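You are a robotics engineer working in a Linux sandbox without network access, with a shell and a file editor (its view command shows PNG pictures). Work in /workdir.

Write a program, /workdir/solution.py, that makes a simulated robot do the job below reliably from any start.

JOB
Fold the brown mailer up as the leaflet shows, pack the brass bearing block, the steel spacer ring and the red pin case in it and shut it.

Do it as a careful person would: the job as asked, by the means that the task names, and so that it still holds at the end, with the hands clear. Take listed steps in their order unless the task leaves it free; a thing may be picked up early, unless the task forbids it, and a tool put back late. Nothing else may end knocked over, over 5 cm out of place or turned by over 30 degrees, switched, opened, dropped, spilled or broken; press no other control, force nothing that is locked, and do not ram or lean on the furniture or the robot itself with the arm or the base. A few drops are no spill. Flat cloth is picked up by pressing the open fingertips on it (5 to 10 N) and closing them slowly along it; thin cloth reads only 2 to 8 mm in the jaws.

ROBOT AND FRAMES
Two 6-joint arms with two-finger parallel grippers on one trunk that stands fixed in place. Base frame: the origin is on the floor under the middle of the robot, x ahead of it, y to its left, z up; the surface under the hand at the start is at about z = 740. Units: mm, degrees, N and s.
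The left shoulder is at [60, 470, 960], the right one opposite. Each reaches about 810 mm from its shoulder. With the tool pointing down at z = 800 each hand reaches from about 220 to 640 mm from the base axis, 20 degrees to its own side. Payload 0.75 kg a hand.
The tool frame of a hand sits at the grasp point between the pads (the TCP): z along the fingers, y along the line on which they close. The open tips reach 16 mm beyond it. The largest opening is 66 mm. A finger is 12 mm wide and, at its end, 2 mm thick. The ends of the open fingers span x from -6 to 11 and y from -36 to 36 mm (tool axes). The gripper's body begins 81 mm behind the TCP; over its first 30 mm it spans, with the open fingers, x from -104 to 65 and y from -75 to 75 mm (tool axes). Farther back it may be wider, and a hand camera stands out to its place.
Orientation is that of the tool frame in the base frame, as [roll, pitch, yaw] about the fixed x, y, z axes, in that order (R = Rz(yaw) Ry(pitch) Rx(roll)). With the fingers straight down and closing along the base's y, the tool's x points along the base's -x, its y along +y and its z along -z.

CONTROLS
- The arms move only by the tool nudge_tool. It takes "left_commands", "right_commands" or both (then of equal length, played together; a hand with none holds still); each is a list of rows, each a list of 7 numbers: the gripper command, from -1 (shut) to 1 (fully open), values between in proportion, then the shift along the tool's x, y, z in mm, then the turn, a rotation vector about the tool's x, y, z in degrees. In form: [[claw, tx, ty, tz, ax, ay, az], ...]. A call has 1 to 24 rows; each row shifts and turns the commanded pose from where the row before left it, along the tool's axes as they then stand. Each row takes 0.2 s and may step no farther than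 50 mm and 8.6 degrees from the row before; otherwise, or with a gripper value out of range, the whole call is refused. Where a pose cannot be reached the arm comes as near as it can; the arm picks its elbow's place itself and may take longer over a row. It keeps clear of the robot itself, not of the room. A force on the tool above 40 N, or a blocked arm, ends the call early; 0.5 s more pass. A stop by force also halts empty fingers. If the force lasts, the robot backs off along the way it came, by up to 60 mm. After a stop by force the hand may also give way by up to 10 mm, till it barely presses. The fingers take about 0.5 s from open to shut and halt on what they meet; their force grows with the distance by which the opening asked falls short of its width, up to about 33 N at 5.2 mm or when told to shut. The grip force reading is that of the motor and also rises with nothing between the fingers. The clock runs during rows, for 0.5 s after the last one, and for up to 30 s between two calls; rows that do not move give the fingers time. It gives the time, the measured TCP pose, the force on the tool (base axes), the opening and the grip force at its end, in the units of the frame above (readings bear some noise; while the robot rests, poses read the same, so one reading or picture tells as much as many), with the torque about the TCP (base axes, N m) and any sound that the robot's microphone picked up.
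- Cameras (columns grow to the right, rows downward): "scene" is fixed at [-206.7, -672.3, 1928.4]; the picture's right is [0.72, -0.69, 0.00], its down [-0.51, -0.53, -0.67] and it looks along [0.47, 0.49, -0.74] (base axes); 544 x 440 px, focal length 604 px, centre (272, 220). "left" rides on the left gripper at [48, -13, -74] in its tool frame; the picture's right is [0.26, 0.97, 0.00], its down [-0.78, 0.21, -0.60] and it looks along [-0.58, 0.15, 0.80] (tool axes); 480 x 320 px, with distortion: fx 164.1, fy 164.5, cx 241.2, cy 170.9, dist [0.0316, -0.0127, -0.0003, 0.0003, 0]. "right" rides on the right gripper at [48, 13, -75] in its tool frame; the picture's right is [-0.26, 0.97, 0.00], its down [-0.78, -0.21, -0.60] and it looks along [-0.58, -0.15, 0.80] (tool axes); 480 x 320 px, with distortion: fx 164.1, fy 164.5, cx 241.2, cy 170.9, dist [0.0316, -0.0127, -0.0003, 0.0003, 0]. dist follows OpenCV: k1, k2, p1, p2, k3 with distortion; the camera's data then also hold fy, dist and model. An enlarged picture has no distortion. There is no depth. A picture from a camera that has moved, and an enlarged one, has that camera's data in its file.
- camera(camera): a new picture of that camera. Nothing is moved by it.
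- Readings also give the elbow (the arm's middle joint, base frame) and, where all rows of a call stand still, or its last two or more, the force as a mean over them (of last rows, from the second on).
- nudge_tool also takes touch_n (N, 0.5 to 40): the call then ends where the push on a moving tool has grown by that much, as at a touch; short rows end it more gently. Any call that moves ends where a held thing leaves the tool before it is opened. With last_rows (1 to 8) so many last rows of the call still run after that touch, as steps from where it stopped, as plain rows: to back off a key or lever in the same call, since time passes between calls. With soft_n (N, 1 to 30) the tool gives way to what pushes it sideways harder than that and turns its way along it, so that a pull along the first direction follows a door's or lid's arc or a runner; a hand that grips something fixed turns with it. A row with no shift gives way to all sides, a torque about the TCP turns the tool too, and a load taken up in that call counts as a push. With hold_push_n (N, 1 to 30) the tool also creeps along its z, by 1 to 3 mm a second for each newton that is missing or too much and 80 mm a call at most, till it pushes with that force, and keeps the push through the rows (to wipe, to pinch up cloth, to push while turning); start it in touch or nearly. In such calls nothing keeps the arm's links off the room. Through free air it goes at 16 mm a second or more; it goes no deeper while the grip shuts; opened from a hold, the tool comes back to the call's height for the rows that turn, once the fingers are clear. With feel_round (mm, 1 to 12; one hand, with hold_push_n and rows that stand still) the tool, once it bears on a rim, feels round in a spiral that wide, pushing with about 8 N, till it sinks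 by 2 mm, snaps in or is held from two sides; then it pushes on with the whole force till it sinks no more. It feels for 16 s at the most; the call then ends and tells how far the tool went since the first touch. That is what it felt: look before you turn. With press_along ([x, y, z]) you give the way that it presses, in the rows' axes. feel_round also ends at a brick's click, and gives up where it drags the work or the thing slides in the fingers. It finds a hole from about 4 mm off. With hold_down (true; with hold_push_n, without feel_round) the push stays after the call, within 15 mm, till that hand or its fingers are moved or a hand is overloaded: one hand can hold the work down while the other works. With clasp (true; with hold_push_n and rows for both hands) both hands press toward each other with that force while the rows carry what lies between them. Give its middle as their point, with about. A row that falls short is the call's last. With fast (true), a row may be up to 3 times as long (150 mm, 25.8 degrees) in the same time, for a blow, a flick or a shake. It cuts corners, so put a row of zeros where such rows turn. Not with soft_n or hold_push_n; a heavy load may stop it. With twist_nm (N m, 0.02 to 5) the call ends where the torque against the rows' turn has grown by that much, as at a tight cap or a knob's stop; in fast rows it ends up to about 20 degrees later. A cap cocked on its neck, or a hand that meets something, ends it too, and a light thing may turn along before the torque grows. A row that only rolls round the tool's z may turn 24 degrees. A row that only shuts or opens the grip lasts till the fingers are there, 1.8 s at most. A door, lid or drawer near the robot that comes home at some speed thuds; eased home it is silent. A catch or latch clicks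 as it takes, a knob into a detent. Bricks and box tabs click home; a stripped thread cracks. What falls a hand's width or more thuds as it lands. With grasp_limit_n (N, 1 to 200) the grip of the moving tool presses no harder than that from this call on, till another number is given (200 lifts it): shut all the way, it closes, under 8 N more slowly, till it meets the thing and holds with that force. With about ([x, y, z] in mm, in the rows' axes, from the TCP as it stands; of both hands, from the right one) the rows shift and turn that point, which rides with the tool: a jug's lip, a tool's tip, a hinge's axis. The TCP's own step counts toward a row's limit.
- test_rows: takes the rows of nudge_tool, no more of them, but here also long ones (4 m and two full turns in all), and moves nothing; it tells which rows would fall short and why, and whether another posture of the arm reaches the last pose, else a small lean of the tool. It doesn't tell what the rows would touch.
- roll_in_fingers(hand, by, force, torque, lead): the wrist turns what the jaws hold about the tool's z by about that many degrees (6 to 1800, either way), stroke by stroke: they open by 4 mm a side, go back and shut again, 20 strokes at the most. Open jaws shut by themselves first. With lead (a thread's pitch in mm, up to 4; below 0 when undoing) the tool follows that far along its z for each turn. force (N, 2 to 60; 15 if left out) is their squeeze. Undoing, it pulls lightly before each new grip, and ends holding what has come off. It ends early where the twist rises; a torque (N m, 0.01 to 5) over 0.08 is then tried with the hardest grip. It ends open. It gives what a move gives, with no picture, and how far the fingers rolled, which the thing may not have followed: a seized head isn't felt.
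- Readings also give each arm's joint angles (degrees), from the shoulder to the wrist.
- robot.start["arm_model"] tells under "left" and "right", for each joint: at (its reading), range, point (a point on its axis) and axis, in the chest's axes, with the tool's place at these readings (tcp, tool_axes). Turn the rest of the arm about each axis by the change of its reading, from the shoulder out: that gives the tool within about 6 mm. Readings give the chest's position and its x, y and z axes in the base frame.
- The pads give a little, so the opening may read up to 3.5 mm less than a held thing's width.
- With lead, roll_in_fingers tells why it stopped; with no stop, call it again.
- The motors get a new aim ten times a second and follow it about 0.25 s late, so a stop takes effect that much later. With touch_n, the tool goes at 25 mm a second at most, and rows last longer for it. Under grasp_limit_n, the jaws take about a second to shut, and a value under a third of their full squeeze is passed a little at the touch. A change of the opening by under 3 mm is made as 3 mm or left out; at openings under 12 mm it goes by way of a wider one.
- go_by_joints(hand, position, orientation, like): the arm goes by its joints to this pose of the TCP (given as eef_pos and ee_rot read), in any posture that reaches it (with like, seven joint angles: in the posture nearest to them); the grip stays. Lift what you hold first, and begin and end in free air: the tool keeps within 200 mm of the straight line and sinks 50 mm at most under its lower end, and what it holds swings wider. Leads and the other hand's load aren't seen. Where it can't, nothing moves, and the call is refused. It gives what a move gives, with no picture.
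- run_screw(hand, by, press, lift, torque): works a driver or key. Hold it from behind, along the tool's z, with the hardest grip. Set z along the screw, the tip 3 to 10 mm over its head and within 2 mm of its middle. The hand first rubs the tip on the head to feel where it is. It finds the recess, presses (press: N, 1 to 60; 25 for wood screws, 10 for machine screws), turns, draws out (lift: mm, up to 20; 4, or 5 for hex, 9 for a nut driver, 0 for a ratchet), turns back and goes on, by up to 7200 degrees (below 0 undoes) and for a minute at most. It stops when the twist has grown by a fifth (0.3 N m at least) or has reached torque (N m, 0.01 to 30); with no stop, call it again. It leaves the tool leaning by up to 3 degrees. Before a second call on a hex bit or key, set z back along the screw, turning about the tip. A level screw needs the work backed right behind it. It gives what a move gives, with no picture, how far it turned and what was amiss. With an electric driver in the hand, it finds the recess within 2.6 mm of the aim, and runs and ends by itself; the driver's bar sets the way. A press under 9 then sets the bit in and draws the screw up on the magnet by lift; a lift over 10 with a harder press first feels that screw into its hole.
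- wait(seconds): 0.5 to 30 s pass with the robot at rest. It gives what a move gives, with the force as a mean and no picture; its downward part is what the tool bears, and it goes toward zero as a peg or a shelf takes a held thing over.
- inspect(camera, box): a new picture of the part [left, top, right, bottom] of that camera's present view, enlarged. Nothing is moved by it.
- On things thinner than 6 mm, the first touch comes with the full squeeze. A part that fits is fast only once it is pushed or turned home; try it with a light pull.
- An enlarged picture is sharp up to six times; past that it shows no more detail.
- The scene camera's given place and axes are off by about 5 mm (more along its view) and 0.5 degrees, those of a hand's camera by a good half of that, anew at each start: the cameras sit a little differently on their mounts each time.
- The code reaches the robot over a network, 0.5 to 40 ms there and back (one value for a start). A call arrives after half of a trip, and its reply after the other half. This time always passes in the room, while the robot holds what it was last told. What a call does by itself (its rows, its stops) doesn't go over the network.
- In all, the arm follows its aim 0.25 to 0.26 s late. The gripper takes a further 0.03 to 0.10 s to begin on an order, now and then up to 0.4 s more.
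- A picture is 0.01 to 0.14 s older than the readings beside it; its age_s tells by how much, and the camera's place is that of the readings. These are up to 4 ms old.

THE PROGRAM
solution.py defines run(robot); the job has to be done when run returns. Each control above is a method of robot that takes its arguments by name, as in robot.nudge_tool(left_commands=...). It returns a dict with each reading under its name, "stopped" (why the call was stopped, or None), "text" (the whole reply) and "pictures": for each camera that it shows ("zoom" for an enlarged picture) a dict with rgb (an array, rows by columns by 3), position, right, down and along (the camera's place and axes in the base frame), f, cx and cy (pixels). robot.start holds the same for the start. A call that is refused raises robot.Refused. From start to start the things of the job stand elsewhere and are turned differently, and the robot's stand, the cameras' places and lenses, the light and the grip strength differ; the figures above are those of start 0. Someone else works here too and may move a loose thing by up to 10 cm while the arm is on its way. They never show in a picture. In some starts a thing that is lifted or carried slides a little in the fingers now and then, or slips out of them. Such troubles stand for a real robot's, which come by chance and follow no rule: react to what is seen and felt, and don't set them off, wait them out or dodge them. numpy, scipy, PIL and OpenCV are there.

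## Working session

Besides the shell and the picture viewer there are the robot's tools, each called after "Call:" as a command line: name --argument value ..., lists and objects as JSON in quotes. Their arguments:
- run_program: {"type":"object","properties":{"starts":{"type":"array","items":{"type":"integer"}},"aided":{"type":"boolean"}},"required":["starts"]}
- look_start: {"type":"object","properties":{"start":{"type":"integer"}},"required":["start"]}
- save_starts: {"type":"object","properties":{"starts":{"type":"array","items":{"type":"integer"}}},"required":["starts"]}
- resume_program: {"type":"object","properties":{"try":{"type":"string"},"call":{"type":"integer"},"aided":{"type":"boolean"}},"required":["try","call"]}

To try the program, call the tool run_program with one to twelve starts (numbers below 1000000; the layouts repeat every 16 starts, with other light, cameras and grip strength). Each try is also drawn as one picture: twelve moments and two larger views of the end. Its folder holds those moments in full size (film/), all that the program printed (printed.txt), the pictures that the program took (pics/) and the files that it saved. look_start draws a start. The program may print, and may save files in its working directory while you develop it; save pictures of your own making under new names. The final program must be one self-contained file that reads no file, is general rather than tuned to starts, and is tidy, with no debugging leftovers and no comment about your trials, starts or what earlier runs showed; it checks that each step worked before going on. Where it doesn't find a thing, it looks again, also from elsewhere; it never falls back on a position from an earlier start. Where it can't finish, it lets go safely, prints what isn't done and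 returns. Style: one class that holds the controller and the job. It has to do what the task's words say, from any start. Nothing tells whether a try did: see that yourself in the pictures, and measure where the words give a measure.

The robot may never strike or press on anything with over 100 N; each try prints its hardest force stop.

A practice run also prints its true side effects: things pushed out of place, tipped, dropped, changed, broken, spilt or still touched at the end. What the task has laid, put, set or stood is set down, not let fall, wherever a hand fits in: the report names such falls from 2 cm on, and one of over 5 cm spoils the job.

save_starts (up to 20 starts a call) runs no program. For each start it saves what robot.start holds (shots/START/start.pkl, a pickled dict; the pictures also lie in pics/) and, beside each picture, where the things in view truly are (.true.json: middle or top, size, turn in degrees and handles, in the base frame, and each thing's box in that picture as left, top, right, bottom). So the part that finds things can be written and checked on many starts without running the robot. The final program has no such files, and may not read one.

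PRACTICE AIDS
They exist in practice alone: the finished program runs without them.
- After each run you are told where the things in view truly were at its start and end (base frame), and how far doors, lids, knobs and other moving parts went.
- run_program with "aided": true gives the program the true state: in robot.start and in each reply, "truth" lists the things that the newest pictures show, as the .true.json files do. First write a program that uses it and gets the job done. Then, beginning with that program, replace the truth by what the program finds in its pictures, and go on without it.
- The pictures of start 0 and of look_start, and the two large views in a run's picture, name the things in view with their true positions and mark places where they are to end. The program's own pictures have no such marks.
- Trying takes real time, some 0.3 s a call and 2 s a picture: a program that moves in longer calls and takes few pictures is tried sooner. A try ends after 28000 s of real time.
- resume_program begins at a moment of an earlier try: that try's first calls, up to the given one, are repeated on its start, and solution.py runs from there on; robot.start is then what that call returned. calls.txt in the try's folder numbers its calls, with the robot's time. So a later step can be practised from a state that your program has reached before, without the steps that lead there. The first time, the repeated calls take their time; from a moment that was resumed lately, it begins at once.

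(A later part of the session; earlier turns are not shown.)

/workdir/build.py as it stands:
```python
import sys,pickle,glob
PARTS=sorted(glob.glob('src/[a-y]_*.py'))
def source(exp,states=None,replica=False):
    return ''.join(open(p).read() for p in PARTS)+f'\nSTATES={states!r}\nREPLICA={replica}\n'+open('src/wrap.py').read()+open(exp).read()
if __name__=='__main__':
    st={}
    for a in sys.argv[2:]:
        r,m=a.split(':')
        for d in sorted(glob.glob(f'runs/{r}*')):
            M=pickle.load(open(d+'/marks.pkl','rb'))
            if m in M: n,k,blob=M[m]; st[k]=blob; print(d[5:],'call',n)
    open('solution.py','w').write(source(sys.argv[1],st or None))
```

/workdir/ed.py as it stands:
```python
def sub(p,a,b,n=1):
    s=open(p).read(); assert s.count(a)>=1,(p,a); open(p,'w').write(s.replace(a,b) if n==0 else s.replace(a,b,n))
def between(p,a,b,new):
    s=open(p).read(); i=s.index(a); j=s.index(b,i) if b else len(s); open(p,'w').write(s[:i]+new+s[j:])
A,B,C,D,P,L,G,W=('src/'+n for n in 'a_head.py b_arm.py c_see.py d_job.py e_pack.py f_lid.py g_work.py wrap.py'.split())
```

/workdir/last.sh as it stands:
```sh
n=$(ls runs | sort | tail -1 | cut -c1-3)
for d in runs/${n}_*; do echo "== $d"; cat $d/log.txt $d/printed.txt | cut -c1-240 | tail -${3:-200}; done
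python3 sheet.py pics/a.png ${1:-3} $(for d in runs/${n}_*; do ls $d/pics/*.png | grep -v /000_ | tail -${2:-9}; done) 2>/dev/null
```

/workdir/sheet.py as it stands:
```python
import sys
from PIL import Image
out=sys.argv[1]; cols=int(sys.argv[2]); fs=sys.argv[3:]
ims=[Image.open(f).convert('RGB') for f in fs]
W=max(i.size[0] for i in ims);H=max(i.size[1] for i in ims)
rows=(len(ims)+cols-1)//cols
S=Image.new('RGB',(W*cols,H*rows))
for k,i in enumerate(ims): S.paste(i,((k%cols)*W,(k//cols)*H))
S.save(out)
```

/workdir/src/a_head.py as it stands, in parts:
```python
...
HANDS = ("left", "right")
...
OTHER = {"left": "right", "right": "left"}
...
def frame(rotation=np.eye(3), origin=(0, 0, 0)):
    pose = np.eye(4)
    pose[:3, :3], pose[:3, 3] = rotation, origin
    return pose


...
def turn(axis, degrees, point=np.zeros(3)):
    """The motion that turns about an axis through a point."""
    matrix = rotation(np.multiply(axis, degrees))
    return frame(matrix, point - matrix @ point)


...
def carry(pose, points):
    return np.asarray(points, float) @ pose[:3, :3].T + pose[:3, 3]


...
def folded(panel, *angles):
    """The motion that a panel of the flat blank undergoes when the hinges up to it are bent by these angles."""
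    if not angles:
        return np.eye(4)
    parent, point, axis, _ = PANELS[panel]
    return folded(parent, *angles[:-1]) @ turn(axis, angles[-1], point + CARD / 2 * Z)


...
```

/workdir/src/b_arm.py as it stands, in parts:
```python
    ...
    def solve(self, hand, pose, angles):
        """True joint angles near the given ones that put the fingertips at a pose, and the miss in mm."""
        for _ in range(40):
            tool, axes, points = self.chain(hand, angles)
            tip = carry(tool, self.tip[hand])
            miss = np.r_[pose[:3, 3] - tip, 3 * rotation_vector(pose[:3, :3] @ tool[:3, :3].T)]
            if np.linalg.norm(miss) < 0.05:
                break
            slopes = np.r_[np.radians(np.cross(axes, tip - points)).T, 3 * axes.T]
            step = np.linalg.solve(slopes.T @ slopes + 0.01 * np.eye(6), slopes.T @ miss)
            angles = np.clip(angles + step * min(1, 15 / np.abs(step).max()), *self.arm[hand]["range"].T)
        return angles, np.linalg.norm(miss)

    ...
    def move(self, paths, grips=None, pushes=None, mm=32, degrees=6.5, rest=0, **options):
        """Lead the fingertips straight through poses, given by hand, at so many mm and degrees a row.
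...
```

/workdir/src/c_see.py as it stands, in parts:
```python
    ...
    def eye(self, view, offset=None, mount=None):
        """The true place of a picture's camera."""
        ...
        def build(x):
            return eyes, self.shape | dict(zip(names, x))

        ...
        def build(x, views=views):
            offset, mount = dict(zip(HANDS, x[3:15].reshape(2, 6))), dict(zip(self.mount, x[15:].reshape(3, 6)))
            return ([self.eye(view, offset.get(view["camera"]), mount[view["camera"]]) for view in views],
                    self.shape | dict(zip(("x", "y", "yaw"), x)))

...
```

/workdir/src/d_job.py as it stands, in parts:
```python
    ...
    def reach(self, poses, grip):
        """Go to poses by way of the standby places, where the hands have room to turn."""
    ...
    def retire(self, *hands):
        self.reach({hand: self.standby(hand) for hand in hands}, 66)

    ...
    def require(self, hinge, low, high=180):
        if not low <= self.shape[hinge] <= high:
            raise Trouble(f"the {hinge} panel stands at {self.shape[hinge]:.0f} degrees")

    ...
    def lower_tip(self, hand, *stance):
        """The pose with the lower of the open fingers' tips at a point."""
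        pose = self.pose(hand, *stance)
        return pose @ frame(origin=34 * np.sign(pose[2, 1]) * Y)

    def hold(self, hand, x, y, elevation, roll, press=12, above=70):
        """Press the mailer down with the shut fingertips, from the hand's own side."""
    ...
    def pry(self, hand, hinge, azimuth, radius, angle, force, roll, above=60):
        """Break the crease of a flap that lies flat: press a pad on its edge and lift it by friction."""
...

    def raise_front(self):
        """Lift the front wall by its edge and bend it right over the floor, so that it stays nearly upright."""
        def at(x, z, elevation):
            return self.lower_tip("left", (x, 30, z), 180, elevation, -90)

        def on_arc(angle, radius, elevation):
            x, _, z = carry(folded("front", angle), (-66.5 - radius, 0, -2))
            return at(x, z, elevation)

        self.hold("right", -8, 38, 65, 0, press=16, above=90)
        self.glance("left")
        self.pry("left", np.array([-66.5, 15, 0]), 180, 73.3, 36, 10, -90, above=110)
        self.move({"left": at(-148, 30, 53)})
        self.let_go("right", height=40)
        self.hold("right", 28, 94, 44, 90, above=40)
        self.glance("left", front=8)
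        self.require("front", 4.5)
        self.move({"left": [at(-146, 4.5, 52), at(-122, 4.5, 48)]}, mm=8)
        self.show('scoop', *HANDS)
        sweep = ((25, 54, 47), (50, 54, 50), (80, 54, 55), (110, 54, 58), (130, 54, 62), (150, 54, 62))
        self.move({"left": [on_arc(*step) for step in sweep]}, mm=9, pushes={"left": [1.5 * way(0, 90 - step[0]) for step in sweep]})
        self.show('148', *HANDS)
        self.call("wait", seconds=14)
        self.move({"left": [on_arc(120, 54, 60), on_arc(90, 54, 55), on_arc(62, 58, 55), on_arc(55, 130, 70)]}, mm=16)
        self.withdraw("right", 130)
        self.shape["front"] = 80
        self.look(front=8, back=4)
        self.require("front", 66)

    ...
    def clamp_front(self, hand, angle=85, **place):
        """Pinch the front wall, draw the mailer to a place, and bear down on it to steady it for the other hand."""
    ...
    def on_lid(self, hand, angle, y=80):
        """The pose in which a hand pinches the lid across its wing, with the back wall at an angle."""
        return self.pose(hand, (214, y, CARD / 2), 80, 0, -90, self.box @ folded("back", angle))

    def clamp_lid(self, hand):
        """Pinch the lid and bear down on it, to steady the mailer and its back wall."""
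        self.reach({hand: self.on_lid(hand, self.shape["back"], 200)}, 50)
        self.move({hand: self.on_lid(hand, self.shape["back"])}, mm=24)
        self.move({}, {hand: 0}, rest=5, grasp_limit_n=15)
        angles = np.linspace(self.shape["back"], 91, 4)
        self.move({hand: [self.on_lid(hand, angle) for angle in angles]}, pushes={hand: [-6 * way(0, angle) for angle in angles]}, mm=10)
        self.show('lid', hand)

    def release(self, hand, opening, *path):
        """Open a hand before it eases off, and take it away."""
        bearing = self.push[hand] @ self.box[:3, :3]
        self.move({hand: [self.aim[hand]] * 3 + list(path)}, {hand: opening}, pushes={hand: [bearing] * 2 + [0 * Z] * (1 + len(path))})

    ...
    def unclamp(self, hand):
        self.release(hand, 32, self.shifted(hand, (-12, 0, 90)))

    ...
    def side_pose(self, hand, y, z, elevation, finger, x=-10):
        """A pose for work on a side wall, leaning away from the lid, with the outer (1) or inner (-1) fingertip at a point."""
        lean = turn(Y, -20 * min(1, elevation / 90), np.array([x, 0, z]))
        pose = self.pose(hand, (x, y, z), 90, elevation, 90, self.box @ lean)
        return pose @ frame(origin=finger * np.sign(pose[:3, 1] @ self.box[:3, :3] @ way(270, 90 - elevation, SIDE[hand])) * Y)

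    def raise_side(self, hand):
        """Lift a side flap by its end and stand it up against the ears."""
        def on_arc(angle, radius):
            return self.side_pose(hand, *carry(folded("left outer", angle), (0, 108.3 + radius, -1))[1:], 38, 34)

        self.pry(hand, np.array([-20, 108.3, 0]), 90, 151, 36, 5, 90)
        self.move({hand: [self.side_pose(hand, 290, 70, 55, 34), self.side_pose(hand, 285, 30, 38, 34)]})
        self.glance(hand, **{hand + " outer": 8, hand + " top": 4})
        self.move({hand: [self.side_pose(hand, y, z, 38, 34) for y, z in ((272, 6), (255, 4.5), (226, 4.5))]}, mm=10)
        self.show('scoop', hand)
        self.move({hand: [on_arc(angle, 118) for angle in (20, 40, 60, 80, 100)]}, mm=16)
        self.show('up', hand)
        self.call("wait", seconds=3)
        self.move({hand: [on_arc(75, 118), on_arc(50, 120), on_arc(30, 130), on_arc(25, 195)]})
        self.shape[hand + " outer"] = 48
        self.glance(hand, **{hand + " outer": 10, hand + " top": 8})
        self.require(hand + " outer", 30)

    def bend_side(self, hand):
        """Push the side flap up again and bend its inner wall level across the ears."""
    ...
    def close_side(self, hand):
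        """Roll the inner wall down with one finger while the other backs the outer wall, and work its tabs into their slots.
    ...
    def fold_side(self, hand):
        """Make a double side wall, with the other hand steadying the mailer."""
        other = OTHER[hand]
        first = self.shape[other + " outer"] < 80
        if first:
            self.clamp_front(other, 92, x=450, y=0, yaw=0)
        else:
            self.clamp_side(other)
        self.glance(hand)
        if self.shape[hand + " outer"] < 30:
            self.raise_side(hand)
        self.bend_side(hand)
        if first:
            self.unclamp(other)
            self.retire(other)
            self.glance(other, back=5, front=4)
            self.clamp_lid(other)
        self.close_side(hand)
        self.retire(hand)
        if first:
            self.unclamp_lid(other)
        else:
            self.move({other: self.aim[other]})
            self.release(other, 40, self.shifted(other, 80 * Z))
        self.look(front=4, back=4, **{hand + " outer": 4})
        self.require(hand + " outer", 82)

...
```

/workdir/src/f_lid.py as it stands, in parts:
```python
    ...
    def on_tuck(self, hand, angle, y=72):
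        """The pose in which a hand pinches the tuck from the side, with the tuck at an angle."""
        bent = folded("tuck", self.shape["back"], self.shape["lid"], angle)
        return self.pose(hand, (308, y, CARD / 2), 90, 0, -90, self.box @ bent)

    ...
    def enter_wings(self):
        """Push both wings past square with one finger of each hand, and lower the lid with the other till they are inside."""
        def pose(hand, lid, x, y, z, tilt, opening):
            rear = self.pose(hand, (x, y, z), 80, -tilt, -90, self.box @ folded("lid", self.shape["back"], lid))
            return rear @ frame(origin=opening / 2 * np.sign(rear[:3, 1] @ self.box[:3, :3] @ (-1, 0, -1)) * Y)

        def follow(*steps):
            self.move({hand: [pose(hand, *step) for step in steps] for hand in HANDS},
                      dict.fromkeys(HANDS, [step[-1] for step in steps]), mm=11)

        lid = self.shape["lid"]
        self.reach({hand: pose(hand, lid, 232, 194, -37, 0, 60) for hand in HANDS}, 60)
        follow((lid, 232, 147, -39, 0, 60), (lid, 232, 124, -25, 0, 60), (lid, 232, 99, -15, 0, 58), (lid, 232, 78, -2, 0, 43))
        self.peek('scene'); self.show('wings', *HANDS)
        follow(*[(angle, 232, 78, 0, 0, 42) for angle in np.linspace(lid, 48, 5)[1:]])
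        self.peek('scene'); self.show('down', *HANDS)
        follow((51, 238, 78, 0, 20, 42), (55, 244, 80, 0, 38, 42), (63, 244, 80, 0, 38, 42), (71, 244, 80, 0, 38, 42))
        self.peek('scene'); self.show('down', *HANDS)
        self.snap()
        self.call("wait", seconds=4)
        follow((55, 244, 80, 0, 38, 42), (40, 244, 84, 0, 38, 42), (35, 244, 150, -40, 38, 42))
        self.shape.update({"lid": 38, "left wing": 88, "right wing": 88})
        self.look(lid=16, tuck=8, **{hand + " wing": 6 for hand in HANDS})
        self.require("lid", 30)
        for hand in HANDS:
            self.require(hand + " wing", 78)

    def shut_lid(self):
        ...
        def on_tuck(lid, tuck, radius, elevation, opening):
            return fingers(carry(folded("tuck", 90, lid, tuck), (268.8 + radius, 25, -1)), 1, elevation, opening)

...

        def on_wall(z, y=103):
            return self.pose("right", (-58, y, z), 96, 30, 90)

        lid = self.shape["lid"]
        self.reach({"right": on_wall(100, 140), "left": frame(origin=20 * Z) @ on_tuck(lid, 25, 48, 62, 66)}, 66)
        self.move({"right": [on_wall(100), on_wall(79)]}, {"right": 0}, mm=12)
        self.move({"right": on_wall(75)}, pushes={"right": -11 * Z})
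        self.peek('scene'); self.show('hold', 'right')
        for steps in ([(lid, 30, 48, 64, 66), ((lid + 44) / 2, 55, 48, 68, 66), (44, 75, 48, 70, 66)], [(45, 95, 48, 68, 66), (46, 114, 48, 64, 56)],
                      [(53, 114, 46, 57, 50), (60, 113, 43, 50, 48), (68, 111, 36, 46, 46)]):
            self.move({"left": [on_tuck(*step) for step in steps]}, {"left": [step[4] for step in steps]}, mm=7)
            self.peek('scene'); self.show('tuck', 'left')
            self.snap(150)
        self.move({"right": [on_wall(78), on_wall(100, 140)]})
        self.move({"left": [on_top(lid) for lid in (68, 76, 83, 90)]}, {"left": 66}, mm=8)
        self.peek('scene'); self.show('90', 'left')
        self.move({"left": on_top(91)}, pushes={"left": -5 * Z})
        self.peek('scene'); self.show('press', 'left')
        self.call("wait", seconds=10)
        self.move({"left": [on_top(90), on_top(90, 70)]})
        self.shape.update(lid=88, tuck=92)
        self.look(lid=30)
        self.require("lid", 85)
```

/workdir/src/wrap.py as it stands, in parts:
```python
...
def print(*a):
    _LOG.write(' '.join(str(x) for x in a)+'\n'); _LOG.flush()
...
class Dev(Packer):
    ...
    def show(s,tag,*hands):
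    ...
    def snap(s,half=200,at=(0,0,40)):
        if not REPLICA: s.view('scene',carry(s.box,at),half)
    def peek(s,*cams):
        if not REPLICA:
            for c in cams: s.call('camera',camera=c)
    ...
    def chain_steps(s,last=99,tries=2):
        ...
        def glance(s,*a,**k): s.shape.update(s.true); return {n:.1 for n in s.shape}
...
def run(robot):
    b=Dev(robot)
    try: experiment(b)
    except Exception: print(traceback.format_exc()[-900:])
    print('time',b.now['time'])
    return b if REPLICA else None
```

```bash
cd /workdir && ls runs/051_start4 runs/051_start4/film; cat runs/051_start4/printed.txt | tail -20; ls start0 start0/pics; sed -n 1,60p rs2.py
```

```text
runs/051_start4:
calls.txt
film
film.png
log.txt
marks.pkl
pics
printed.txt
solution.py
view480.pkl

runs/051_start4/film:
00_0s.png
01_71s.png
02_127s.png
03_248s.png
04_495s.png
05_599s.png
06_611s.png
07_792s.png
08_871s.png
09_906s.png
10_912s.png
11_933s.png
start0:
pics

start0/pics:
000_left.json
000_left.png
000_right.json
000_right.png
000_scene.json
000_scene.png
"""dev: replica with saved stage states.  rs2.py exp.py [from-mark] [simparams] [filmparams]"""
import sys,time,warnings,pickle,os; warnings.filterwarnings('ignore')
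from sim import *
from build import source
KEYS=('top','rest','latched','cmd','qc','gc','aim','gaim','off','ncall','t0')
def save(S,b,name):
    st=np.zeros(mujoco.mj_stateSize(S.m,mujoco.mjtState.mjSTATE_INTEGRATION)); mujoco.mj_getState(S.m,S.d,st,mujoco.mjtState.mjSTATE_INTEGRATION)
    os.makedirs('st',exist_ok=True)
    pickle.dump((st,{k:getattr(S,k) for k in KEYS},S.m.actuator_forcerange.copy(),{k:v for k,v in b.__dict__.items() if k not in('robot',)}),open(f'st/{name}.pkl','wb'))
def runsim(exp,mark='',start=0,seed=0,keep=True,**par):
    g={}; exec(compile(source(exp,None,True),'src','exec'),g); S=Sim(start,seed,**par); t=time.time()
    Dev=g['Dev']; b=Dev(S); m0=Dev.mark
    if mark:
        st,k,fr,d=pickle.load(open(f'st/{mark}.pkl','rb')); mujoco.mj_setState(S.m,S.d,st,mujoco.mjtState.mjSTATE_INTEGRATION); S.__dict__.update(k); S.m.actuator_forcerange[:]=fr; b.__dict__.update(d); S.crease(); mujoco.mj_forward(S.m,S.d)
    else: b.survey()
    def mk(s,n):
        m0(s,n)
        if keep: save(S,s,n)
    Dev.mark=mk
    try: g['experiment'](b)
    except Exception:
        import traceback; print(traceback.format_exc()[-500:])
    print('sim',round(b.now['time']),'real',round(time.time()-t,1)); return S,b
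if __name__=='__main__':
    a=sys.argv+['']*3
    kw=dict(at=(285,0,0),brk=.6)|eval('dict(%s)'%a[3]); fk=eval('dict(%s)'%a[4])
    S,b=runsim(a[1],a[2],**kw)
    if fk: S.film('pics/f.png',**fk)
```

```bash
cd /workdir && cat > dev/x1.py <<'E'
def experiment(b):
    h='right'; B0=b.shape['back']
    b.reach({h: b.on_lid(h, B0, 200)}, 50)
    b.move({h: b.on_lid(h, B0)}, mm=24)
    b.move({}, {h: 0}, rest=5, grasp_limit_n=15)
    b.peek('scene'); b.show('pinch',h)
    for a in (68,60,52):
        b.move({h:b.on_lid(h,a)},mm=10); b.peek('scene'); b.show(str(a),h); print('   true',b.true['back'],b.true['lid'],b.tilt,b.lift)
    b.snap()
    b.move({h:b.on_lid(h,B0)},mm=10)
    b.move({}, {h: 50}, rest=2); b.peek('scene'); b.show('open',h); print('   true',b.true['back'],b.true['lid'],b.tilt,b.lift)
    b.move({}, {h: 0}, rest=5)
    for a in (52,44,36):
        b.move({h:b.on_lid(h,a)},mm=10); b.peek('scene'); b.show(str(a),h); print('   true',b.true['back'],b.true['lid'],b.tilt,b.lift)
    b.snap()
    b.move({h:b.on_lid(h,B0)},mm=10)
    b.move({}, {h: 50}, rest=2); b.peek('scene'); b.show('open',h); print('   true',b.true['back'],b.true['lid'],b.tilt,b.lift)
E
python3 build.py dev/x1.py 051:5
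```

```text
051_start1 call 169
051_start12 call 178
051_start13 call 171
051_start4 call 149
051_start8 call 145
051_start9 call 193
```

Call:
resume_program --try "051_start1" --call 169 --aided true

```text
start 1: the program ran to its end; ended at 263 s after 28 calls; force stops 0; side effects: none; picture: runs/052_start1/film.png
truly, at the start (base frame, mm): brown mailer middle [312.0, -20.0, 741.0], turned -117.0 degrees; brass bearing block middle [464.0, -342.0, 748.0], turned 156.0 degrees; brown mailer inside top [316.0, -22.0, 743.0], turned -117.0 degrees; steel spacer ring middle [529.0, 169.0, 748.0], turned 120.0 degrees; red pin case middle [362.0, 301.0, 749.0], turned -96.0 degrees; brown mailer left inner wall middle [415.0, 179.0, 741.0], turned to 0.0 degrees (shut 90.0, open 0.0); brown mailer left wall top middle [397.0, 144.0, 741.0], turned to 0.0 degrees (shut 90.0, open 0.0); brown mailer left outer wall middle [379.0, 108.0, 741.0], turned to 0.0 degrees (shut 90.0, open 0.0); brown mailer left front ear middle [284.0, 146.0, 741.0], turned to -0.0 degrees (shut 90.0, open 0.0); brown mailer left back ear middle [464.0, 53.0, 741.0], turned to 0.0 degrees (shut 90.0, open 0.0); brown mailer front wall middle [221.0, 27.0, 741.0], turned to 0.0 degrees (shut 90.0, open 0.0); brown mailer right outer wall middle [246.0, -149.0, 741.0], turned to -0.0 degrees (shut 90.0, open 0.0); brown mailer right wall top middle [228.0, -185.0, 741.0], turned to 0.0 degrees (shut 90.0, open 0.0); brown mailer right front ear middle [160.0, -94.0, 741.0], turned to -0.0 degrees (shut 90.0, open 0.0); brown mailer right back ear middle [341.0, -187.0, 741.0], turned to 0.0 degrees (shut 90.0, open 0.0); brown mailer back wall middle [404.0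, -68.0, 741.0], turned to -0.0 degrees (shut 90.0, open 0.0)
truly, at the end (base frame, mm): brown mailer middle [404.0, -39.0, 742.0], turned -80.0 degrees; brass bearing block middle [467.0, -437.0, 748.0], turned 40.0 degrees; brown mailer inside top [408.0, -38.0, 743.0], turned -80.0 degrees; steel spacer ring middle [473.0, 434.0, 748.0], turned 140.0 degrees; red pin case middle [321.0, 434.0, 749.0], turned -40.0 degrees; brown mailer tuck flap middle [540.0, -15.0, 966.0], turned to 0.5 degrees (shut 90.0, open 0.0); brown mailer right lid wing middle [533.0, -143.0, 873.0], turned to 0.0 degrees (shut 90.0, open 0.0); brown mailer lid middle [511.0, -20.0, 873.0], turned to 0.7 degrees (shut 90.0, open 0.0); brown mailer left lid wing middle [486.0, 102.0, 875.0], turned to 9.1 degrees (shut 90.0, open 0.0); brown mailer left inner wall middle [365.0, 182.0, 743.0], turned to 0.5 degrees (shut 90.0, open 0.0); brown mailer left back ear middle [458.0, 108.0, 775.0], turned to -1.4 degrees (shut 90.0, open 0.0); brown mailer left wall top middle [372.0, 143.0, 742.0], turned to 0.6 degrees (shut 90.0, open 0.0); brown mailer right back ear middle [505.0, -158.0, 775.0], turned to -1.3 degrees (shut 90.0, open 0.0); brown mailer back wall middle [481.0, -25.0, 776.0], turned to 71.8 degrees (shut 90.0, open 0.0); leaflet middle [749.0, -100.0, 873.0], turned -90.0 degrees; brown mailer left outer wall middle [379.0, 104.0, 742.0], turned to 0.4 degrees (shut 90.0, open 0.0)
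truly, parts that move: brown mailer left inner wall turns from 90 (shut) to 0 (open) degrees: 0 at the start, 0 to 0.5 on the way, 0.5 at the end; brown mailer left wall top turns from 90 (shut) to 0 (open) degrees: 0 at the start, 0 to 0.6 on the way, 0.6 at the end; brown mailer left outer wall turns from 90 (shut) to 0 (open) degrees: 0 at the start, 0 to 0.4 on the way, 0.4 at the end; brown mailer left front ear turns from 90 (shut) to 0 (open) degrees: -0 at the start, -0 to 0.6 on the way, 0.5 at the end; brown mailer left back ear turns from 90 (shut) to 0 (open) degrees: 0 at the start, -9.2 to 0.4 on the way, -1.4 at the end; brown mailer front wall turns from 90 (shut) to 0 (open) degrees: 0 at the start, 0 to 0.2 on the way, 0.2 at the end; brown mailer right outer wall turns from 90 (shut) to 0 (open) degrees: -0 at the start, -0 to 4.5 on the way, -0 at the end; brown mailer right wall top turns from 90 (shut) to 0 (open) degrees: 0 at the start, 0 to 0.3 on the way, 0.2 at the end
```

```bash
cd /workdir && bash last.sh 3 6
```

```text
== runs/052_start1
176 pinch     r[98 -76 149] e[0.5 3.8 3.5] f[-16 -4  3] g2 box(2,-3,-0) B77 lid-0
178 68        r[111 -83 182] e[-10.8 -3.2 44.2] f[1 1 2] g2 box(5,-9,-0) tilt9 B64 MISS125
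   true 64.0 -1.5 9 26.600000000000023
180 60        r[106 -88 321] e[-33.8 -8. 191.8] f[11 1 -4] g2 box(8,-7,-0) tilt14 B62 lid-2 MISS218
   true 61.9 -1.9 14 161.60000000000002
182 52        r[117 -88 254] e[-40.  -8.3 136.6] f[12 3 -4] g2 box(-3,-6,-2) tilt6  MISS218
   true 61.7 -2.0 6 111.60000000000002
186 open      r[73 -86 299] e[-24.5 -6.3 153.3] f[2 1 -1] g50 box(-73,-43,5) B72 lid1 MISS221
   true 71.8 0.7 0 0.6000000000000227
189 52        r[119 -88 249] e[-38.7 -8.4 131.8] f[1 1 -5] g0 box(-73,-43,5)  MISS221
   true 71.8 0.7 0 0.6000000000000227
191 44        r[119 -92 277] e[-53.8 -12.5 173.2] f[20 5 -4] g0 box(-73,-43,5)  MISS225
   true 71.8 0.7 0 0.6000000000000227
193 36        r[118 -95 288] e[-67.8 -15.5 199.5] f[20 5 -3] g0 box(-73,-43,5)  MISS249
   true 71.8 0.7 0 0.6000000000000227
197 open      r[72 -86 299] e[-25.  -6.2 152.9] f[1 0 -1] g50 box(-73,-43,5)  MISS239
   true 71.8 0.7 0 0.6000000000000227
time 263.1
```

```bash
cd /workdir && ls runs/051_start4/pics | tail -22; sed -n '604,628p' runs/051_start4/calls.txt | cut -c1-150; grep -h "fit x" runs/051_start*/log.txt | grep " lid " | grep " B " | head -8
```

```text
659_zoom.json
659_zoom.png
661_scene.json
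661_scene.png
662_zoom.json
662_zoom.png
664_scene.json
664_scene.png
665_zoom.json
665_zoom.png
668_scene.json
668_scene.png
670_scene.json
670_scene.png
676_zoom.json
676_zoom.png
677_left.json
677_left.png
678_right.json
678_right.png
680_scene.json
680_scene.png
604 896.6 s nudge_tool
605 898.8 s nudge_tool
606 900.5 s nudge_tool
607 901.6 s nudge_tool
608 901.6 s camera
609 904.4 s nudge_tool
610 904.4 s camera
611 904.4 s inspect
612 905.9 s nudge_tool
613 905.9 s camera
614 905.9 s inspect
615 908.2 s nudge_tool
616 908.2 s camera
617 908.2 s inspect
618 909.8 s nudge_tool
619 912.1 s nudge_tool
620 912.1 s camera
621 913.0 s nudge_tool
622 913.0 s camera
623 923.5 s wait
624 925.0 s nudge_tool
625 927.0 s nudge_tool
626 930.6 s nudge_tool
627 931.3 s nudge_tool
628 931.3 s inspect
168 fit x 473(-1~0) y 10(+2~0) yaw 5(+0~0) B 78(-1~0) lid 1(+1~1)
177 fit x 457(+0~0) y 4(+2~0) yaw -4(+0~0) B 78(-0~0) lid 2(+0~1)
170 fit x 470(+2~0) y 11(-1~0) yaw 6(-0~0) B 78(-0~0) lid 1(+1~1)
148 fit x 476(+2~0) y 10(-2~0) yaw 5(-1~0) B 78(-0~0) lid -0(+0~1)
424 fit x 456(+1~0) y -10(-3~0) yaw -3(+0~0) F 92(+3~0) B 89(-0~0) lid 1(+1~1)
144 fit x 470(+4~0) y 13(+4~0) yaw 6(+1~0) B 78(-0~0) lid 2(+1~1)
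192 fit x 468(+6~0) y 10(+1~0) yaw 6(+1~0) B 78(-0~0) lid 2(+1~1)
```

```bash
cd /workdir && p=runs/051_start4/pics; python3 sheet.py pics/a.png 2 $p/659_zoom.png $p/662_zoom.png $p/665_zoom.png $p/670_scene.png
```

```text
(no output)
```

View /workdir/pics/a.png

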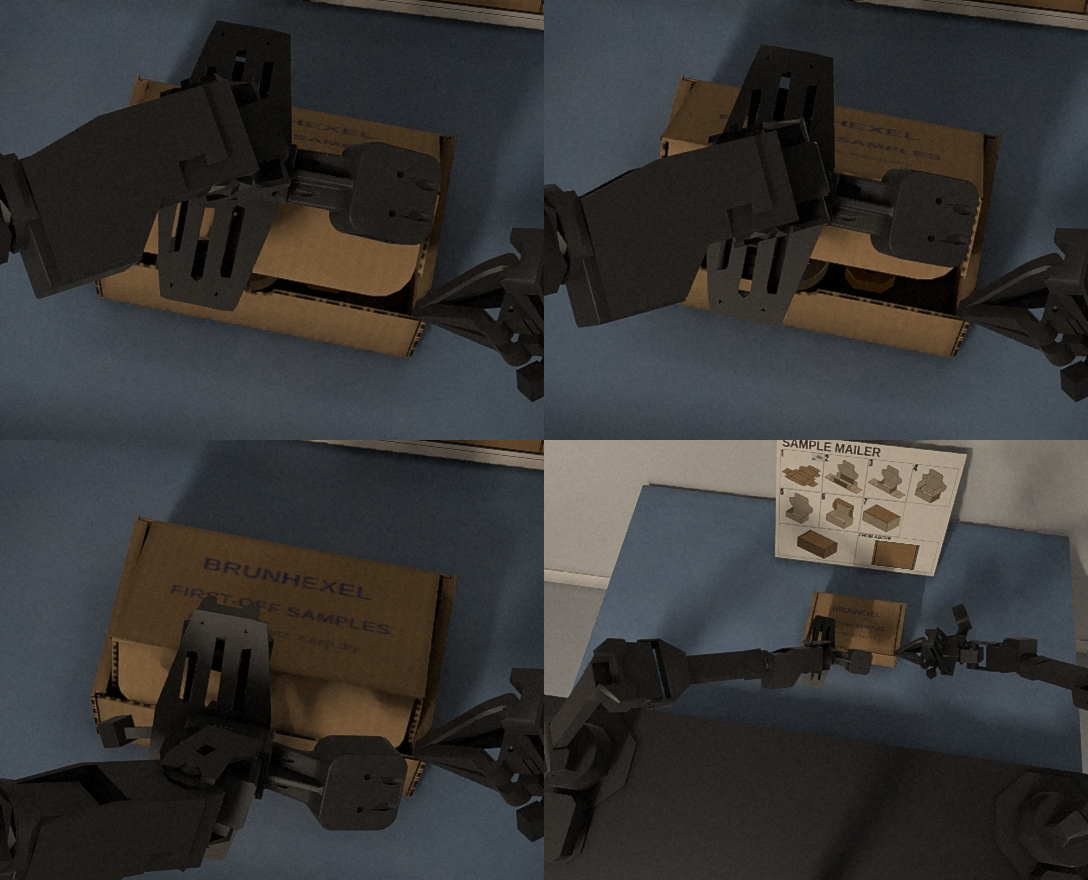

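```bash
cd /workdir
python3 - <<'E'
from ed import *
sub(B,"step = np.linalg.solve(slopes.T @ slopes + 0.01 * np.eye(6), slopes.T @ miss)",
      "damping = 0.01 + 0.1 * min(30, np.linalg.norm(miss))\n            step = np.linalg.solve(slopes.T @ slopes + damping * np.eye(6), slopes.T @ miss)")
between(D,'''    def raise_front(self):''','''        self.move({"left": [at(-146, 4.5, 52)''','''    def raise_front(self):
        """Tip the floor up by the lid to get a finger under the front wall, and bend that right over, so that it stays up."""
        def at(x, z, elevation):
            return self.lower_tip("left", (x, 30, z), 180, elevation, -90)

        def on_arc(angle, radius, elevation):
            x, _, z = carry(folded("front", angle), (-66.5 - radius, 0, -2))
            return at(x, z, elevation)

        def tipped(angle):
            return self.box @ folded("back", -angle) @ np.linalg.inv(self.box) @ level

        self.pinch_lid("right")
        self.shape.update(x=458, y=-15, yaw=-12)
        self.move({"right": self.on_lid("right", self.shape["back"])}, mm=12, degrees=3)
        self.reach({"left": at(-150, 60, 60)}, 66)
        self.glance("left")
        level = self.aim["right"]
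        self.move({"right": [tipped(angle) for angle in (8, 16, 24)]}, mm=12)
        self.peek('scene'); self.show('tipped', *HANDS)
        self.move({"left": [at(-150, 5, 58), at(-126, 4.5, 54)]}, mm=12)
        self.move({"right": [tipped(angle) for angle in (16, 8, 5)]}, mm=12)
        self.peek('scene'); self.show('lowered', *HANDS)
        self.release("right", 50, self.aim["right"] @ frame(origin=-120 * Z))
        self.hold("right", 28, 94, 44, 90, press=10, above=40)
        self.glance("left", front=8)
        self.require("front", 4.5)
''')
sub(D,'''self.move({"left": [at(-146, 4.5, 52), at(-122, 4.5, 48)]}, mm=8)''','''self.move({"left": at(-122, 4.5, 48)}, mm=8)''')
between(D,'''    def clamp_lid(self, hand):''','''        angles = np.linspace(self.shape["back"], 91, 4)''','''    def pinch_lid(self, hand):
        self.reach({hand: self.on_lid(hand, self.shape["back"], 200)}, 50)
        self.move({hand: self.on_lid(hand, self.shape["back"])}, mm=24)
        self.move({}, {hand: 0}, rest=5, grasp_limit_n=15)

    def clamp_lid(self, hand):
        """Pinch the lid and bear down on it, to steady the mailer and its back wall."""
        self.pinch_lid(hand)
''')
between(D,'''        self.pry(hand, np.array([-20, 108.3, 0])''','''        self.show('scoop', hand)''','''        other = OTHER[hand]
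        level = self.aim[other]
        self.reach({hand: self.side_pose(hand, 285, 30, 38, 34)}, 66)
        self.glance(hand)
        self.move({other: self.box @ turn(Y, 9, 68 * X) @ np.linalg.inv(self.box) @ level}, mm=12, degrees=3)
        self.peek('scene'); self.show('tipped', *HANDS)
        self.move({hand: [self.side_pose(hand, y, z, 38, 34) for y, z in ((272, 5), (244, 4.5))]}, mm=10)
        self.move({other: [level, level]}, pushes={other: [0 * Z, -9 * Z]}, mm=12, degrees=3)
        self.peek('scene'); self.show('lowered', *HANDS)
        self.move({hand: self.side_pose(hand, 226, 4.5, 38, 34)}, mm=10)
''')
sub(D,'''        """Lift a side flap by its end and stand it up against the ears."""''','''        """While the other hand tips the mailer up, get a finger under a side flap, and stand that up against the ears."""''')
between(D,'''        if first:
            self.clamp_front(other, 92''','''        self.close_side(hand)''','''        self.clamp_front(other, 92, x=450, y=0, yaw=0)
        if self.shape[hand + " outer"] < 30:
            self.raise_side(hand)
        else:
            self.glance(hand)
        self.bend_side(hand)
        self.unclamp(other)
        self.retire(other)
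        self.glance(other, back=5, front=4)
        (self.clamp_lid if first else self.clamp_side)(other)
''')
# lid without holder
between(L,'''        def on_wall(z, y=103):''','''        for steps in''','''        lid = self.shape["lid"]
        self.reach({"left": frame(origin=20 * Z) @ on_tuck(lid, 25, 48, 62, 66)}, 66)
''')
sub(L,'''        self.move({"right": [on_wall(78), on_wall(100, 140)]})\n''','')
E
cat > dev/x1.py <<'E'
def experiment(b):
    d=b.__dict__.get('done',0)
    b.chain_steps(last={6:6,9:10}.get(d,99),tries=1)
E
python3 - <<'E'
import subprocess
print(subprocess.run('python3 build.py dev/x1.py 051_start1:5 051_start12:8 051_start4:18',shell=True,capture_output=True,text=True))
E
```

```text
CompletedProcess(args='python3 build.py dev/x1.py 051_start1:5 051_start12:8 051_start4:18', returncode=0, stdout='051_start1 call 169\n051_start12 call 178\n051_start13 call 171\n051_start12 call 326\n051_start4 call 602\n', stderr='')
```

Call:
resume_program --try "051_start1" --call 169 --aided true

```text
start 1: the program ran to its end; ended at 295 s after 40 calls; force stops 0; side effects: none; picture: runs/053_start1/film.png
truly, at the start (base frame, mm): brown mailer middle [312.0, -20.0, 741.0], turned -117.0 degrees; brass bearing block middle [464.0, -342.0, 748.0], turned 156.0 degrees; brown mailer inside top [316.0, -22.0, 743.0], turned -117.0 degrees; steel spacer ring middle [529.0, 169.0, 748.0], turned 120.0 degrees; red pin case middle [362.0, 301.0, 749.0], turned -96.0 degrees; brown mailer left inner wall middle [415.0, 179.0, 741.0], turned to 0.0 degrees (shut 90.0, open 0.0); brown mailer left wall top middle [397.0, 144.0, 741.0], turned to 0.0 degrees (shut 90.0, open 0.0); brown mailer left outer wall middle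 [379.0, 108.0, 741.0], turned to 0.0 degrees (shut 90.0, open 0.0); brown mailer left front ear middle [284.0, 146.0, 741.0], turned to -0.0 degrees (shut 90.0, open 0.0); brown mailer left back ear middle [464.0, 53.0, 741.0], turned to 0.0 degrees (shut 90.0, open 0.0); brown mailer front wall middle [221.0, 27.0, 741.0], turned to 0.0 degrees (shut 90.0, open 0.0); brown mailer right outer wall middle [246.0, -149.0, 741.0], turned to -0.0 degrees (shut 90.0, open 0.0); brown mailer right wall top middle [228.0, -185.0, 741.0], turned to 0.0 degrees (shut 90.0, open 0.0); brown mailer right front ear middle [160.0, -94.0, 741.0], turned to -0.0 degrees (shut 90.0, open 0.0); brown mailer right back ear middle [341.0, -187.0, 741.0], turned to 0.0 degrees (shut 90.0, open 0.0); brown mailer back wall middle [404.0, -68.0, 741.0], turned to -0.0 degrees (shut 90.0, open 0.0)
truly, at the end (base frame, mm): brown mailer middle [497.0, -30.0, 741.0], turned -122.0 degrees; brass bearing block middle [467.0, -437.0, 748.0], turned 40.0 degrees; brown mailer inside top [501.0, -33.0, 743.0], turned -122.0 degrees; steel spacer ring middle [473.0, 434.0, 748.0], turned 140.0 degrees; red pin case middle [321.0, 434.0, 749.0], turned -40.0 degrees; brown mailer right lid wing middle [522.0, -192.0, 875.0], turned to 1.1 degrees (shut 90.0, open 0.0); brown mailer right back ear middle [492.0, -186.0, 775.0], turned to -1.5 degrees (shut 90.0, open 0.0); brown mailer left front ear middle [497.0, 129.0, 772.0], turned to -0.0 degrees (shut 90.0, open 0.0); brown mailer right inner wall middle [380.0, -221.0, 742.0], turned to -0.1 degrees (shut 90.0, open 0.0); brown mailer right wall top middle [400.0, -188.0, 742.0], turned to 0.2 degrees (shut 90.0, open 0.0); brown mailer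 tuck flap middle [610.0, -100.0, 968.0], turned to 0.0 degrees (shut 90.0, open 0.0); brown mailer right outer wall middle [421.0, -154.0, 742.0], turned to 0.0 degrees (shut 90.0, open 0.0); brown mailer lid middle [587.0, -86.0, 874.0], turned to 0.6 degrees (shut 90.0, open 0.0); brown mailer left inner wall middle [615.0, 160.0, 743.0], turned to 0.9 degrees (shut 90.0, open 0.0); brown mailer left wall top middle [595.0, 127.0, 742.0], turned to 0.9 degrees (shut 90.0, open 0.0); brown mailer left outer wall middle [574.0, 93.0, 742.0], turned to 0.3 degrees (shut 90.0, open 0.0)
truly, parts that move: brown mailer left inner wall turns from 90 (shut) to 0 (open) degrees: 0 at the start, 0 to 0.9 on the way, 0.9 at the end; brown mailer left wall top turns from 90 (shut) to 0 (open) degrees: 0 at the start, 0 to 0.9 on the way, 0.9 at the end; brown mailer left outer wall turns from 90 (shut) to 0 (open) degrees: 0 at the start, 0 to 1.6 on the way, 0.3 at the end; brown mailer left front ear turns from 90 (shut) to 0 (open) degrees: -0 at the start, -0 to 0.5 on the way, -0 at the end; brown mailer left back ear turns from 90 (shut) to 0 (open) degrees: 0 at the start, -1.1 to 0 on the way, -1.1 at the end; brown mailer front wall turns from 90 (shut) to 0 (open) degrees: 0 at the start, 0 to 104.4 on the way, 60.4 at the end; brown mailer right outer wall turns from 90 (shut) to 0 (open) degrees: -0 at the start, -0 to 1.9 on the way, 0 at the end; brown mailer right wall top turns from 90 (shut) to 0 (open) degrees: 0 at the start, 0 to 0.2 on the way, 0.2 at the end
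```

Call:
resume_program --try "051_start12" --call 326 --aided true

```text
start 12: the program ran to its end; ended at 697 s after 126 calls; force stops 0; side effects: none; picture: runs/054_start12/film.png
truly, at the start (base frame, mm): brown mailer middle [288.0, 14.0, 741.0], turned -64.0 degrees; brass bearing block middle [637.0, -364.0, 748.0], turned 38.0 degrees; brown mailer inside top [292.0, 16.0, 743.0], turned -64.0 degrees; steel spacer ring middle [700.0, 220.0, 748.0], turned 75.0 degrees; red pin case middle [548.0, 296.0, 749.0], turned 180.0 degrees; brown mailer left lid wing middle [419.0, 216.0, 741.0], turned to 0.0 degrees (shut 90.0, open 0.0); brown mailer left back ear middle [321.0, 180.0, 741.0], turned to 0.0 degrees (shut 90.0, open 0.0); brown mailer right outer wall middle [351.0, -116.0, 741.0], turned to -0.0 degrees (shut 90.0, open 0.0); brown mailer right wall top middle [368.0, -152.0, 741.0], turned to 0.0 degrees (shut 90.0, open 0.0); brown mailer right front ear middle [255.0, -151.0, 741.0], turned to -0.0 degrees (shut 90.0, open 0.0); brown mailer right inner wall middle [385.0, -188.0, 741.0], turned to 0.0 degrees (shut 90.0, open 0.0); brown mailer back wall middle [381.0, 59.0, 741.0], turned to -0.0 degrees (shut 90.0, open 0.0); brown mailer lid middle [473.0, 103.0, 741.0], turned to -0.0 degrees (shut 90.0, open 0.0); brown mailer right back ear middle [439.0, -63.0, 741.0], turned to 0.0 degrees (shut 90.0, open 0.0); brown mailer left outer wall middle [225.0, 145.0, 741.0], turned to 0.0 degrees (shut 90.0, open 0.0); brown mailer left wall top middle [208.0, 181.0, 741.0], turned to 0.0 degrees (shut 90.0, open 0.0)
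truly, at the end (base frame, mm): brown mailer middle [454.0, 5.0, 741.0], turned -90.0 degrees; brass bearing block middle [466.0, -434.0, 748.0], turned 40.0 degrees; brown mailer inside top [458.0, 5.0, 743.0], turned -90.0 degrees; steel spacer ring middle [474.0, 435.0, 748.0], turned 75.0 degrees; red pin case middle [321.0, 433.0, 749.0], turned -41.0 degrees; brown mailer right lid wing middle [522.0, -120.0, 880.0], turned to 0.8 degrees (shut 90.0, open 0.0); brown mailer left lid wing middle [519.0, 129.0, 880.0], turned to 8.9 degrees (shut 90.0, open 0.0); brown mailer right wall top middle [454.0, -100.0, 815.0], turned to 80.0 degrees (shut 90.0, open 0.0); brown mailer left wall top middle [455.0, 110.0, 815.0], turned to 79.2 degrees (shut 90.0, open 0.0); brown mailer right outer wall middle [454.0, -103.0, 778.0], turned to 89.7 degrees (shut 90.0, open 0.0); brown mailer left outer wall middle [455.0, 114.0, 778.0], turned to 89.7 degrees (shut 90.0, open 0.0); brown mailer right inner wall middle [454.0, -96.0, 780.0], turned to 99.4 degrees (shut 90.0, open 0.0); brown mailer left inner wall middle [455.0, 107.0, 780.0], turned to 100.1 degrees (shut 90.0, open 0.0); brown mailer tuck flap middle [524.0, 5.0, 977.0], turned to 0.0 degrees (shut 90.0, open 0.0); brown mailer lid middle [523.0, 5.0, 879.0], turned to 0.6 degrees (shut 90.0, open 0.0); brown mailer front wall middle [388.0, 5.0, 778.0], turned to 89.6 degrees (shut 90.0, open 0.0)
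truly, parts that move: brown mailer left lid wing turns from 90 (shut) to 0 (open) degrees: 0 at the start, 0 to 34.4 on the way, 8.9 at the end; brown mailer left back ear turns from 90 (shut) to 0 (open) degrees: 0 at the start, -8.7 to 133 on the way, 89.6 at the end; brown mailer right outer wall turns from 90 (shut) to 0 (open) degrees: -0 at the start, -0 to 90.3 on the way, 89.7 at the end; brown mailer right wall top turns from 90 (shut) to 0 (open) degrees: 0 at the start, -0.2 to 98.2 on the way, 80 at the end; brown mailer right front ear turns from 90 (shut) to 0 (open) degrees: -0 at the start, -4.7 to 141.5 on the way, 89.6 at the end; brown mailer right inner wall turns from 90 (shut) to 0 (open) degrees: 0 at the start, -0.1 to 111.7 on the way, 99.4 at the end; brown mailer back wall turns from 90 (shut) to 0 (open) degrees: -0 at the start, -0 to 140.2 on the way, 88.9 at the end; brown mailer lid turns from 90 (shut) to 0 (open) degrees: -0 at the start, -1.3 to 12.6 on the way, 0.6 at the end
```

Call:
resume_program --try "051_start4" --call 602 --aided true

```text
start 4: the program ran to its end; ended at 923 s after 26 calls; force stops 0; side effects: none; picture: runs/055_start4/film.png
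truly, at the start (base frame, mm): brown mailer middle [270.0, 2.0, 741.0], turned -77.0 degrees; brass bearing block middle [349.0, -355.0, 748.0], turned 102.0 degrees; brown mailer inside top [274.0, 3.0, 743.0], turned -77.0 degrees; steel spacer ring middle [420.0, 278.0, 748.0], turned -100.0 degrees; red pin case middle [428.0, 399.0, 749.0], turned 162.0 degrees; brown mailer right back ear middle [400.0, -106.0, 741.0], turned to 0.0 degrees (shut 90.0, open 0.0); brown mailer back wall middle [370.0, 26.0, 741.0], turned to -0.0 degrees (shut 90.0, open 0.0); brown mailer right outer wall middle [303.0, -139.0, 741.0], turned to -0.0 degrees (shut 90.0, open 0.0); brown mailer right wall top middle [313.0, -178.0, 741.0], turned to 0.0 degrees (shut 90.0, open 0.0); brown mailer right lid wing middle [498.0, -72.0, 741.0], turned to 0.0 degrees (shut 90.0, open 0.0); brown mailer lid middle [469.0, 49.0, 741.0], turned to -0.0 degrees (shut 90.0, open 0.0); brown mailer right inner wall middle [322.0, -216.0, 741.0], turned to 0.0 degrees (shut 90.0, open 0.0); brown mailer left lid wing middle [441.0, 170.0, 741.0], turned to 0.0 degrees (shut 90.0, open 0.0); brown mailer left back ear middle [337.0, 157.0, 741.0], turned to 0.0 degrees (shut 90.0, open 0.0); brown mailer right front ear middle [202.0, -153.0, 741.0], turned to -0.0 degrees (shut 90.0, open 0.0); brown mailer front wall middle [170.0, -22.0, 741.0], turned to 0.0 degrees (shut 90.0, open 0.0)
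truly, at the end (base frame, mm): brown mailer middle [467.0, -9.0, 741.0], turned -95.0 degrees; brown mailer right wall top middle [459.0, -114.0, 815.0], turned to 84.6 degrees (shut 90.0, open 0.0); brown mailer right lid wing middle [454.0, -105.0, 817.0], turned to 88.7 degrees (shut 90.0, open 0.0); brown mailer left wall top middle [476.0, 96.0, 815.0], turned to 86.4 degrees (shut 90.0, open 0.0); brown mailer left lid wing middle [469.0, 89.0, 817.0], turned to 88.7 degrees (shut 90.0, open 0.0); brown mailer right outer wall middle [459.0, -117.0, 778.0], turned to 89.7 degrees (shut 90.0, open 0.0); brown mailer left outer wall middle [476.0, 100.0, 778.0], turned to 89.6 degrees (shut 90.0, open 0.0); brown mailer right inner wall middle [459.0, -110.0, 779.0], turned to 94.8 degrees (shut 90.0, open 0.0); brown mailer left inner wall middle [475.0, 92.0, 779.0], turned to 93.0 degrees (shut 90.0, open 0.0); brown mailer lid middle [474.0, -9.0, 842.0], turned to 63.8 degrees (shut 90.0, open 0.0); brown mailer tuck flap middle [384.0, -2.0, 858.0], turned to 46.2 degrees (shut 90.0, open 0.0); brown mailer front wall middle [402.0, -3.0, 778.0], turned to 91.0 degrees (shut 90.0, open 0.0); brown mailer back wall middle [533.0, -14.0, 778.0], turned to 91.0 degrees (shut 90.0, open 0.0); leaflet middle [743.0, -27.0, 873.0], turned -90.0 degrees
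truly, parts that move: brown mailer right back ear turns from 90 (shut) to 0 (open) degrees: 0 at the start, -2 to 135.5 on the way, 89.6 at the end; brown mailer back wall turns from 90 (shut) to 0 (open) degrees: -0 at the start, -0 to 140.3 on the way, 91 at the end; brown mailer right outer wall turns from 90 (shut) to 0 (open) degrees: -0 at the start, -0 to 90.4 on the way, 89.7 at the end; brown mailer right wall top turns from 90 (shut) to 0 (open) degrees: 0 at the start, -0.1 to 98 on the way, 84.6 at the end; brown mailer right lid wing turns from 90 (shut) to 0 (open) degrees: 0 at the start, -0.8 to 115.6 on the way, 88.7 at the end; brown mailer lid turns from 90 (shut) to 0 (open) degrees: -0 at the start, -1.8 to 87.4 on the way, 63.8 at the end; brown mailer right inner wall turns from 90 (shut) to 0 (open) degrees: 0 at the start, -0.1 to 115.9 on the way, 94.8 at the end; brown mailer left lid wing turns from 90 (shut) to 0 (open) degrees: 0 at the start, 0 to 114.4 on the way, 88.7 at the end
```

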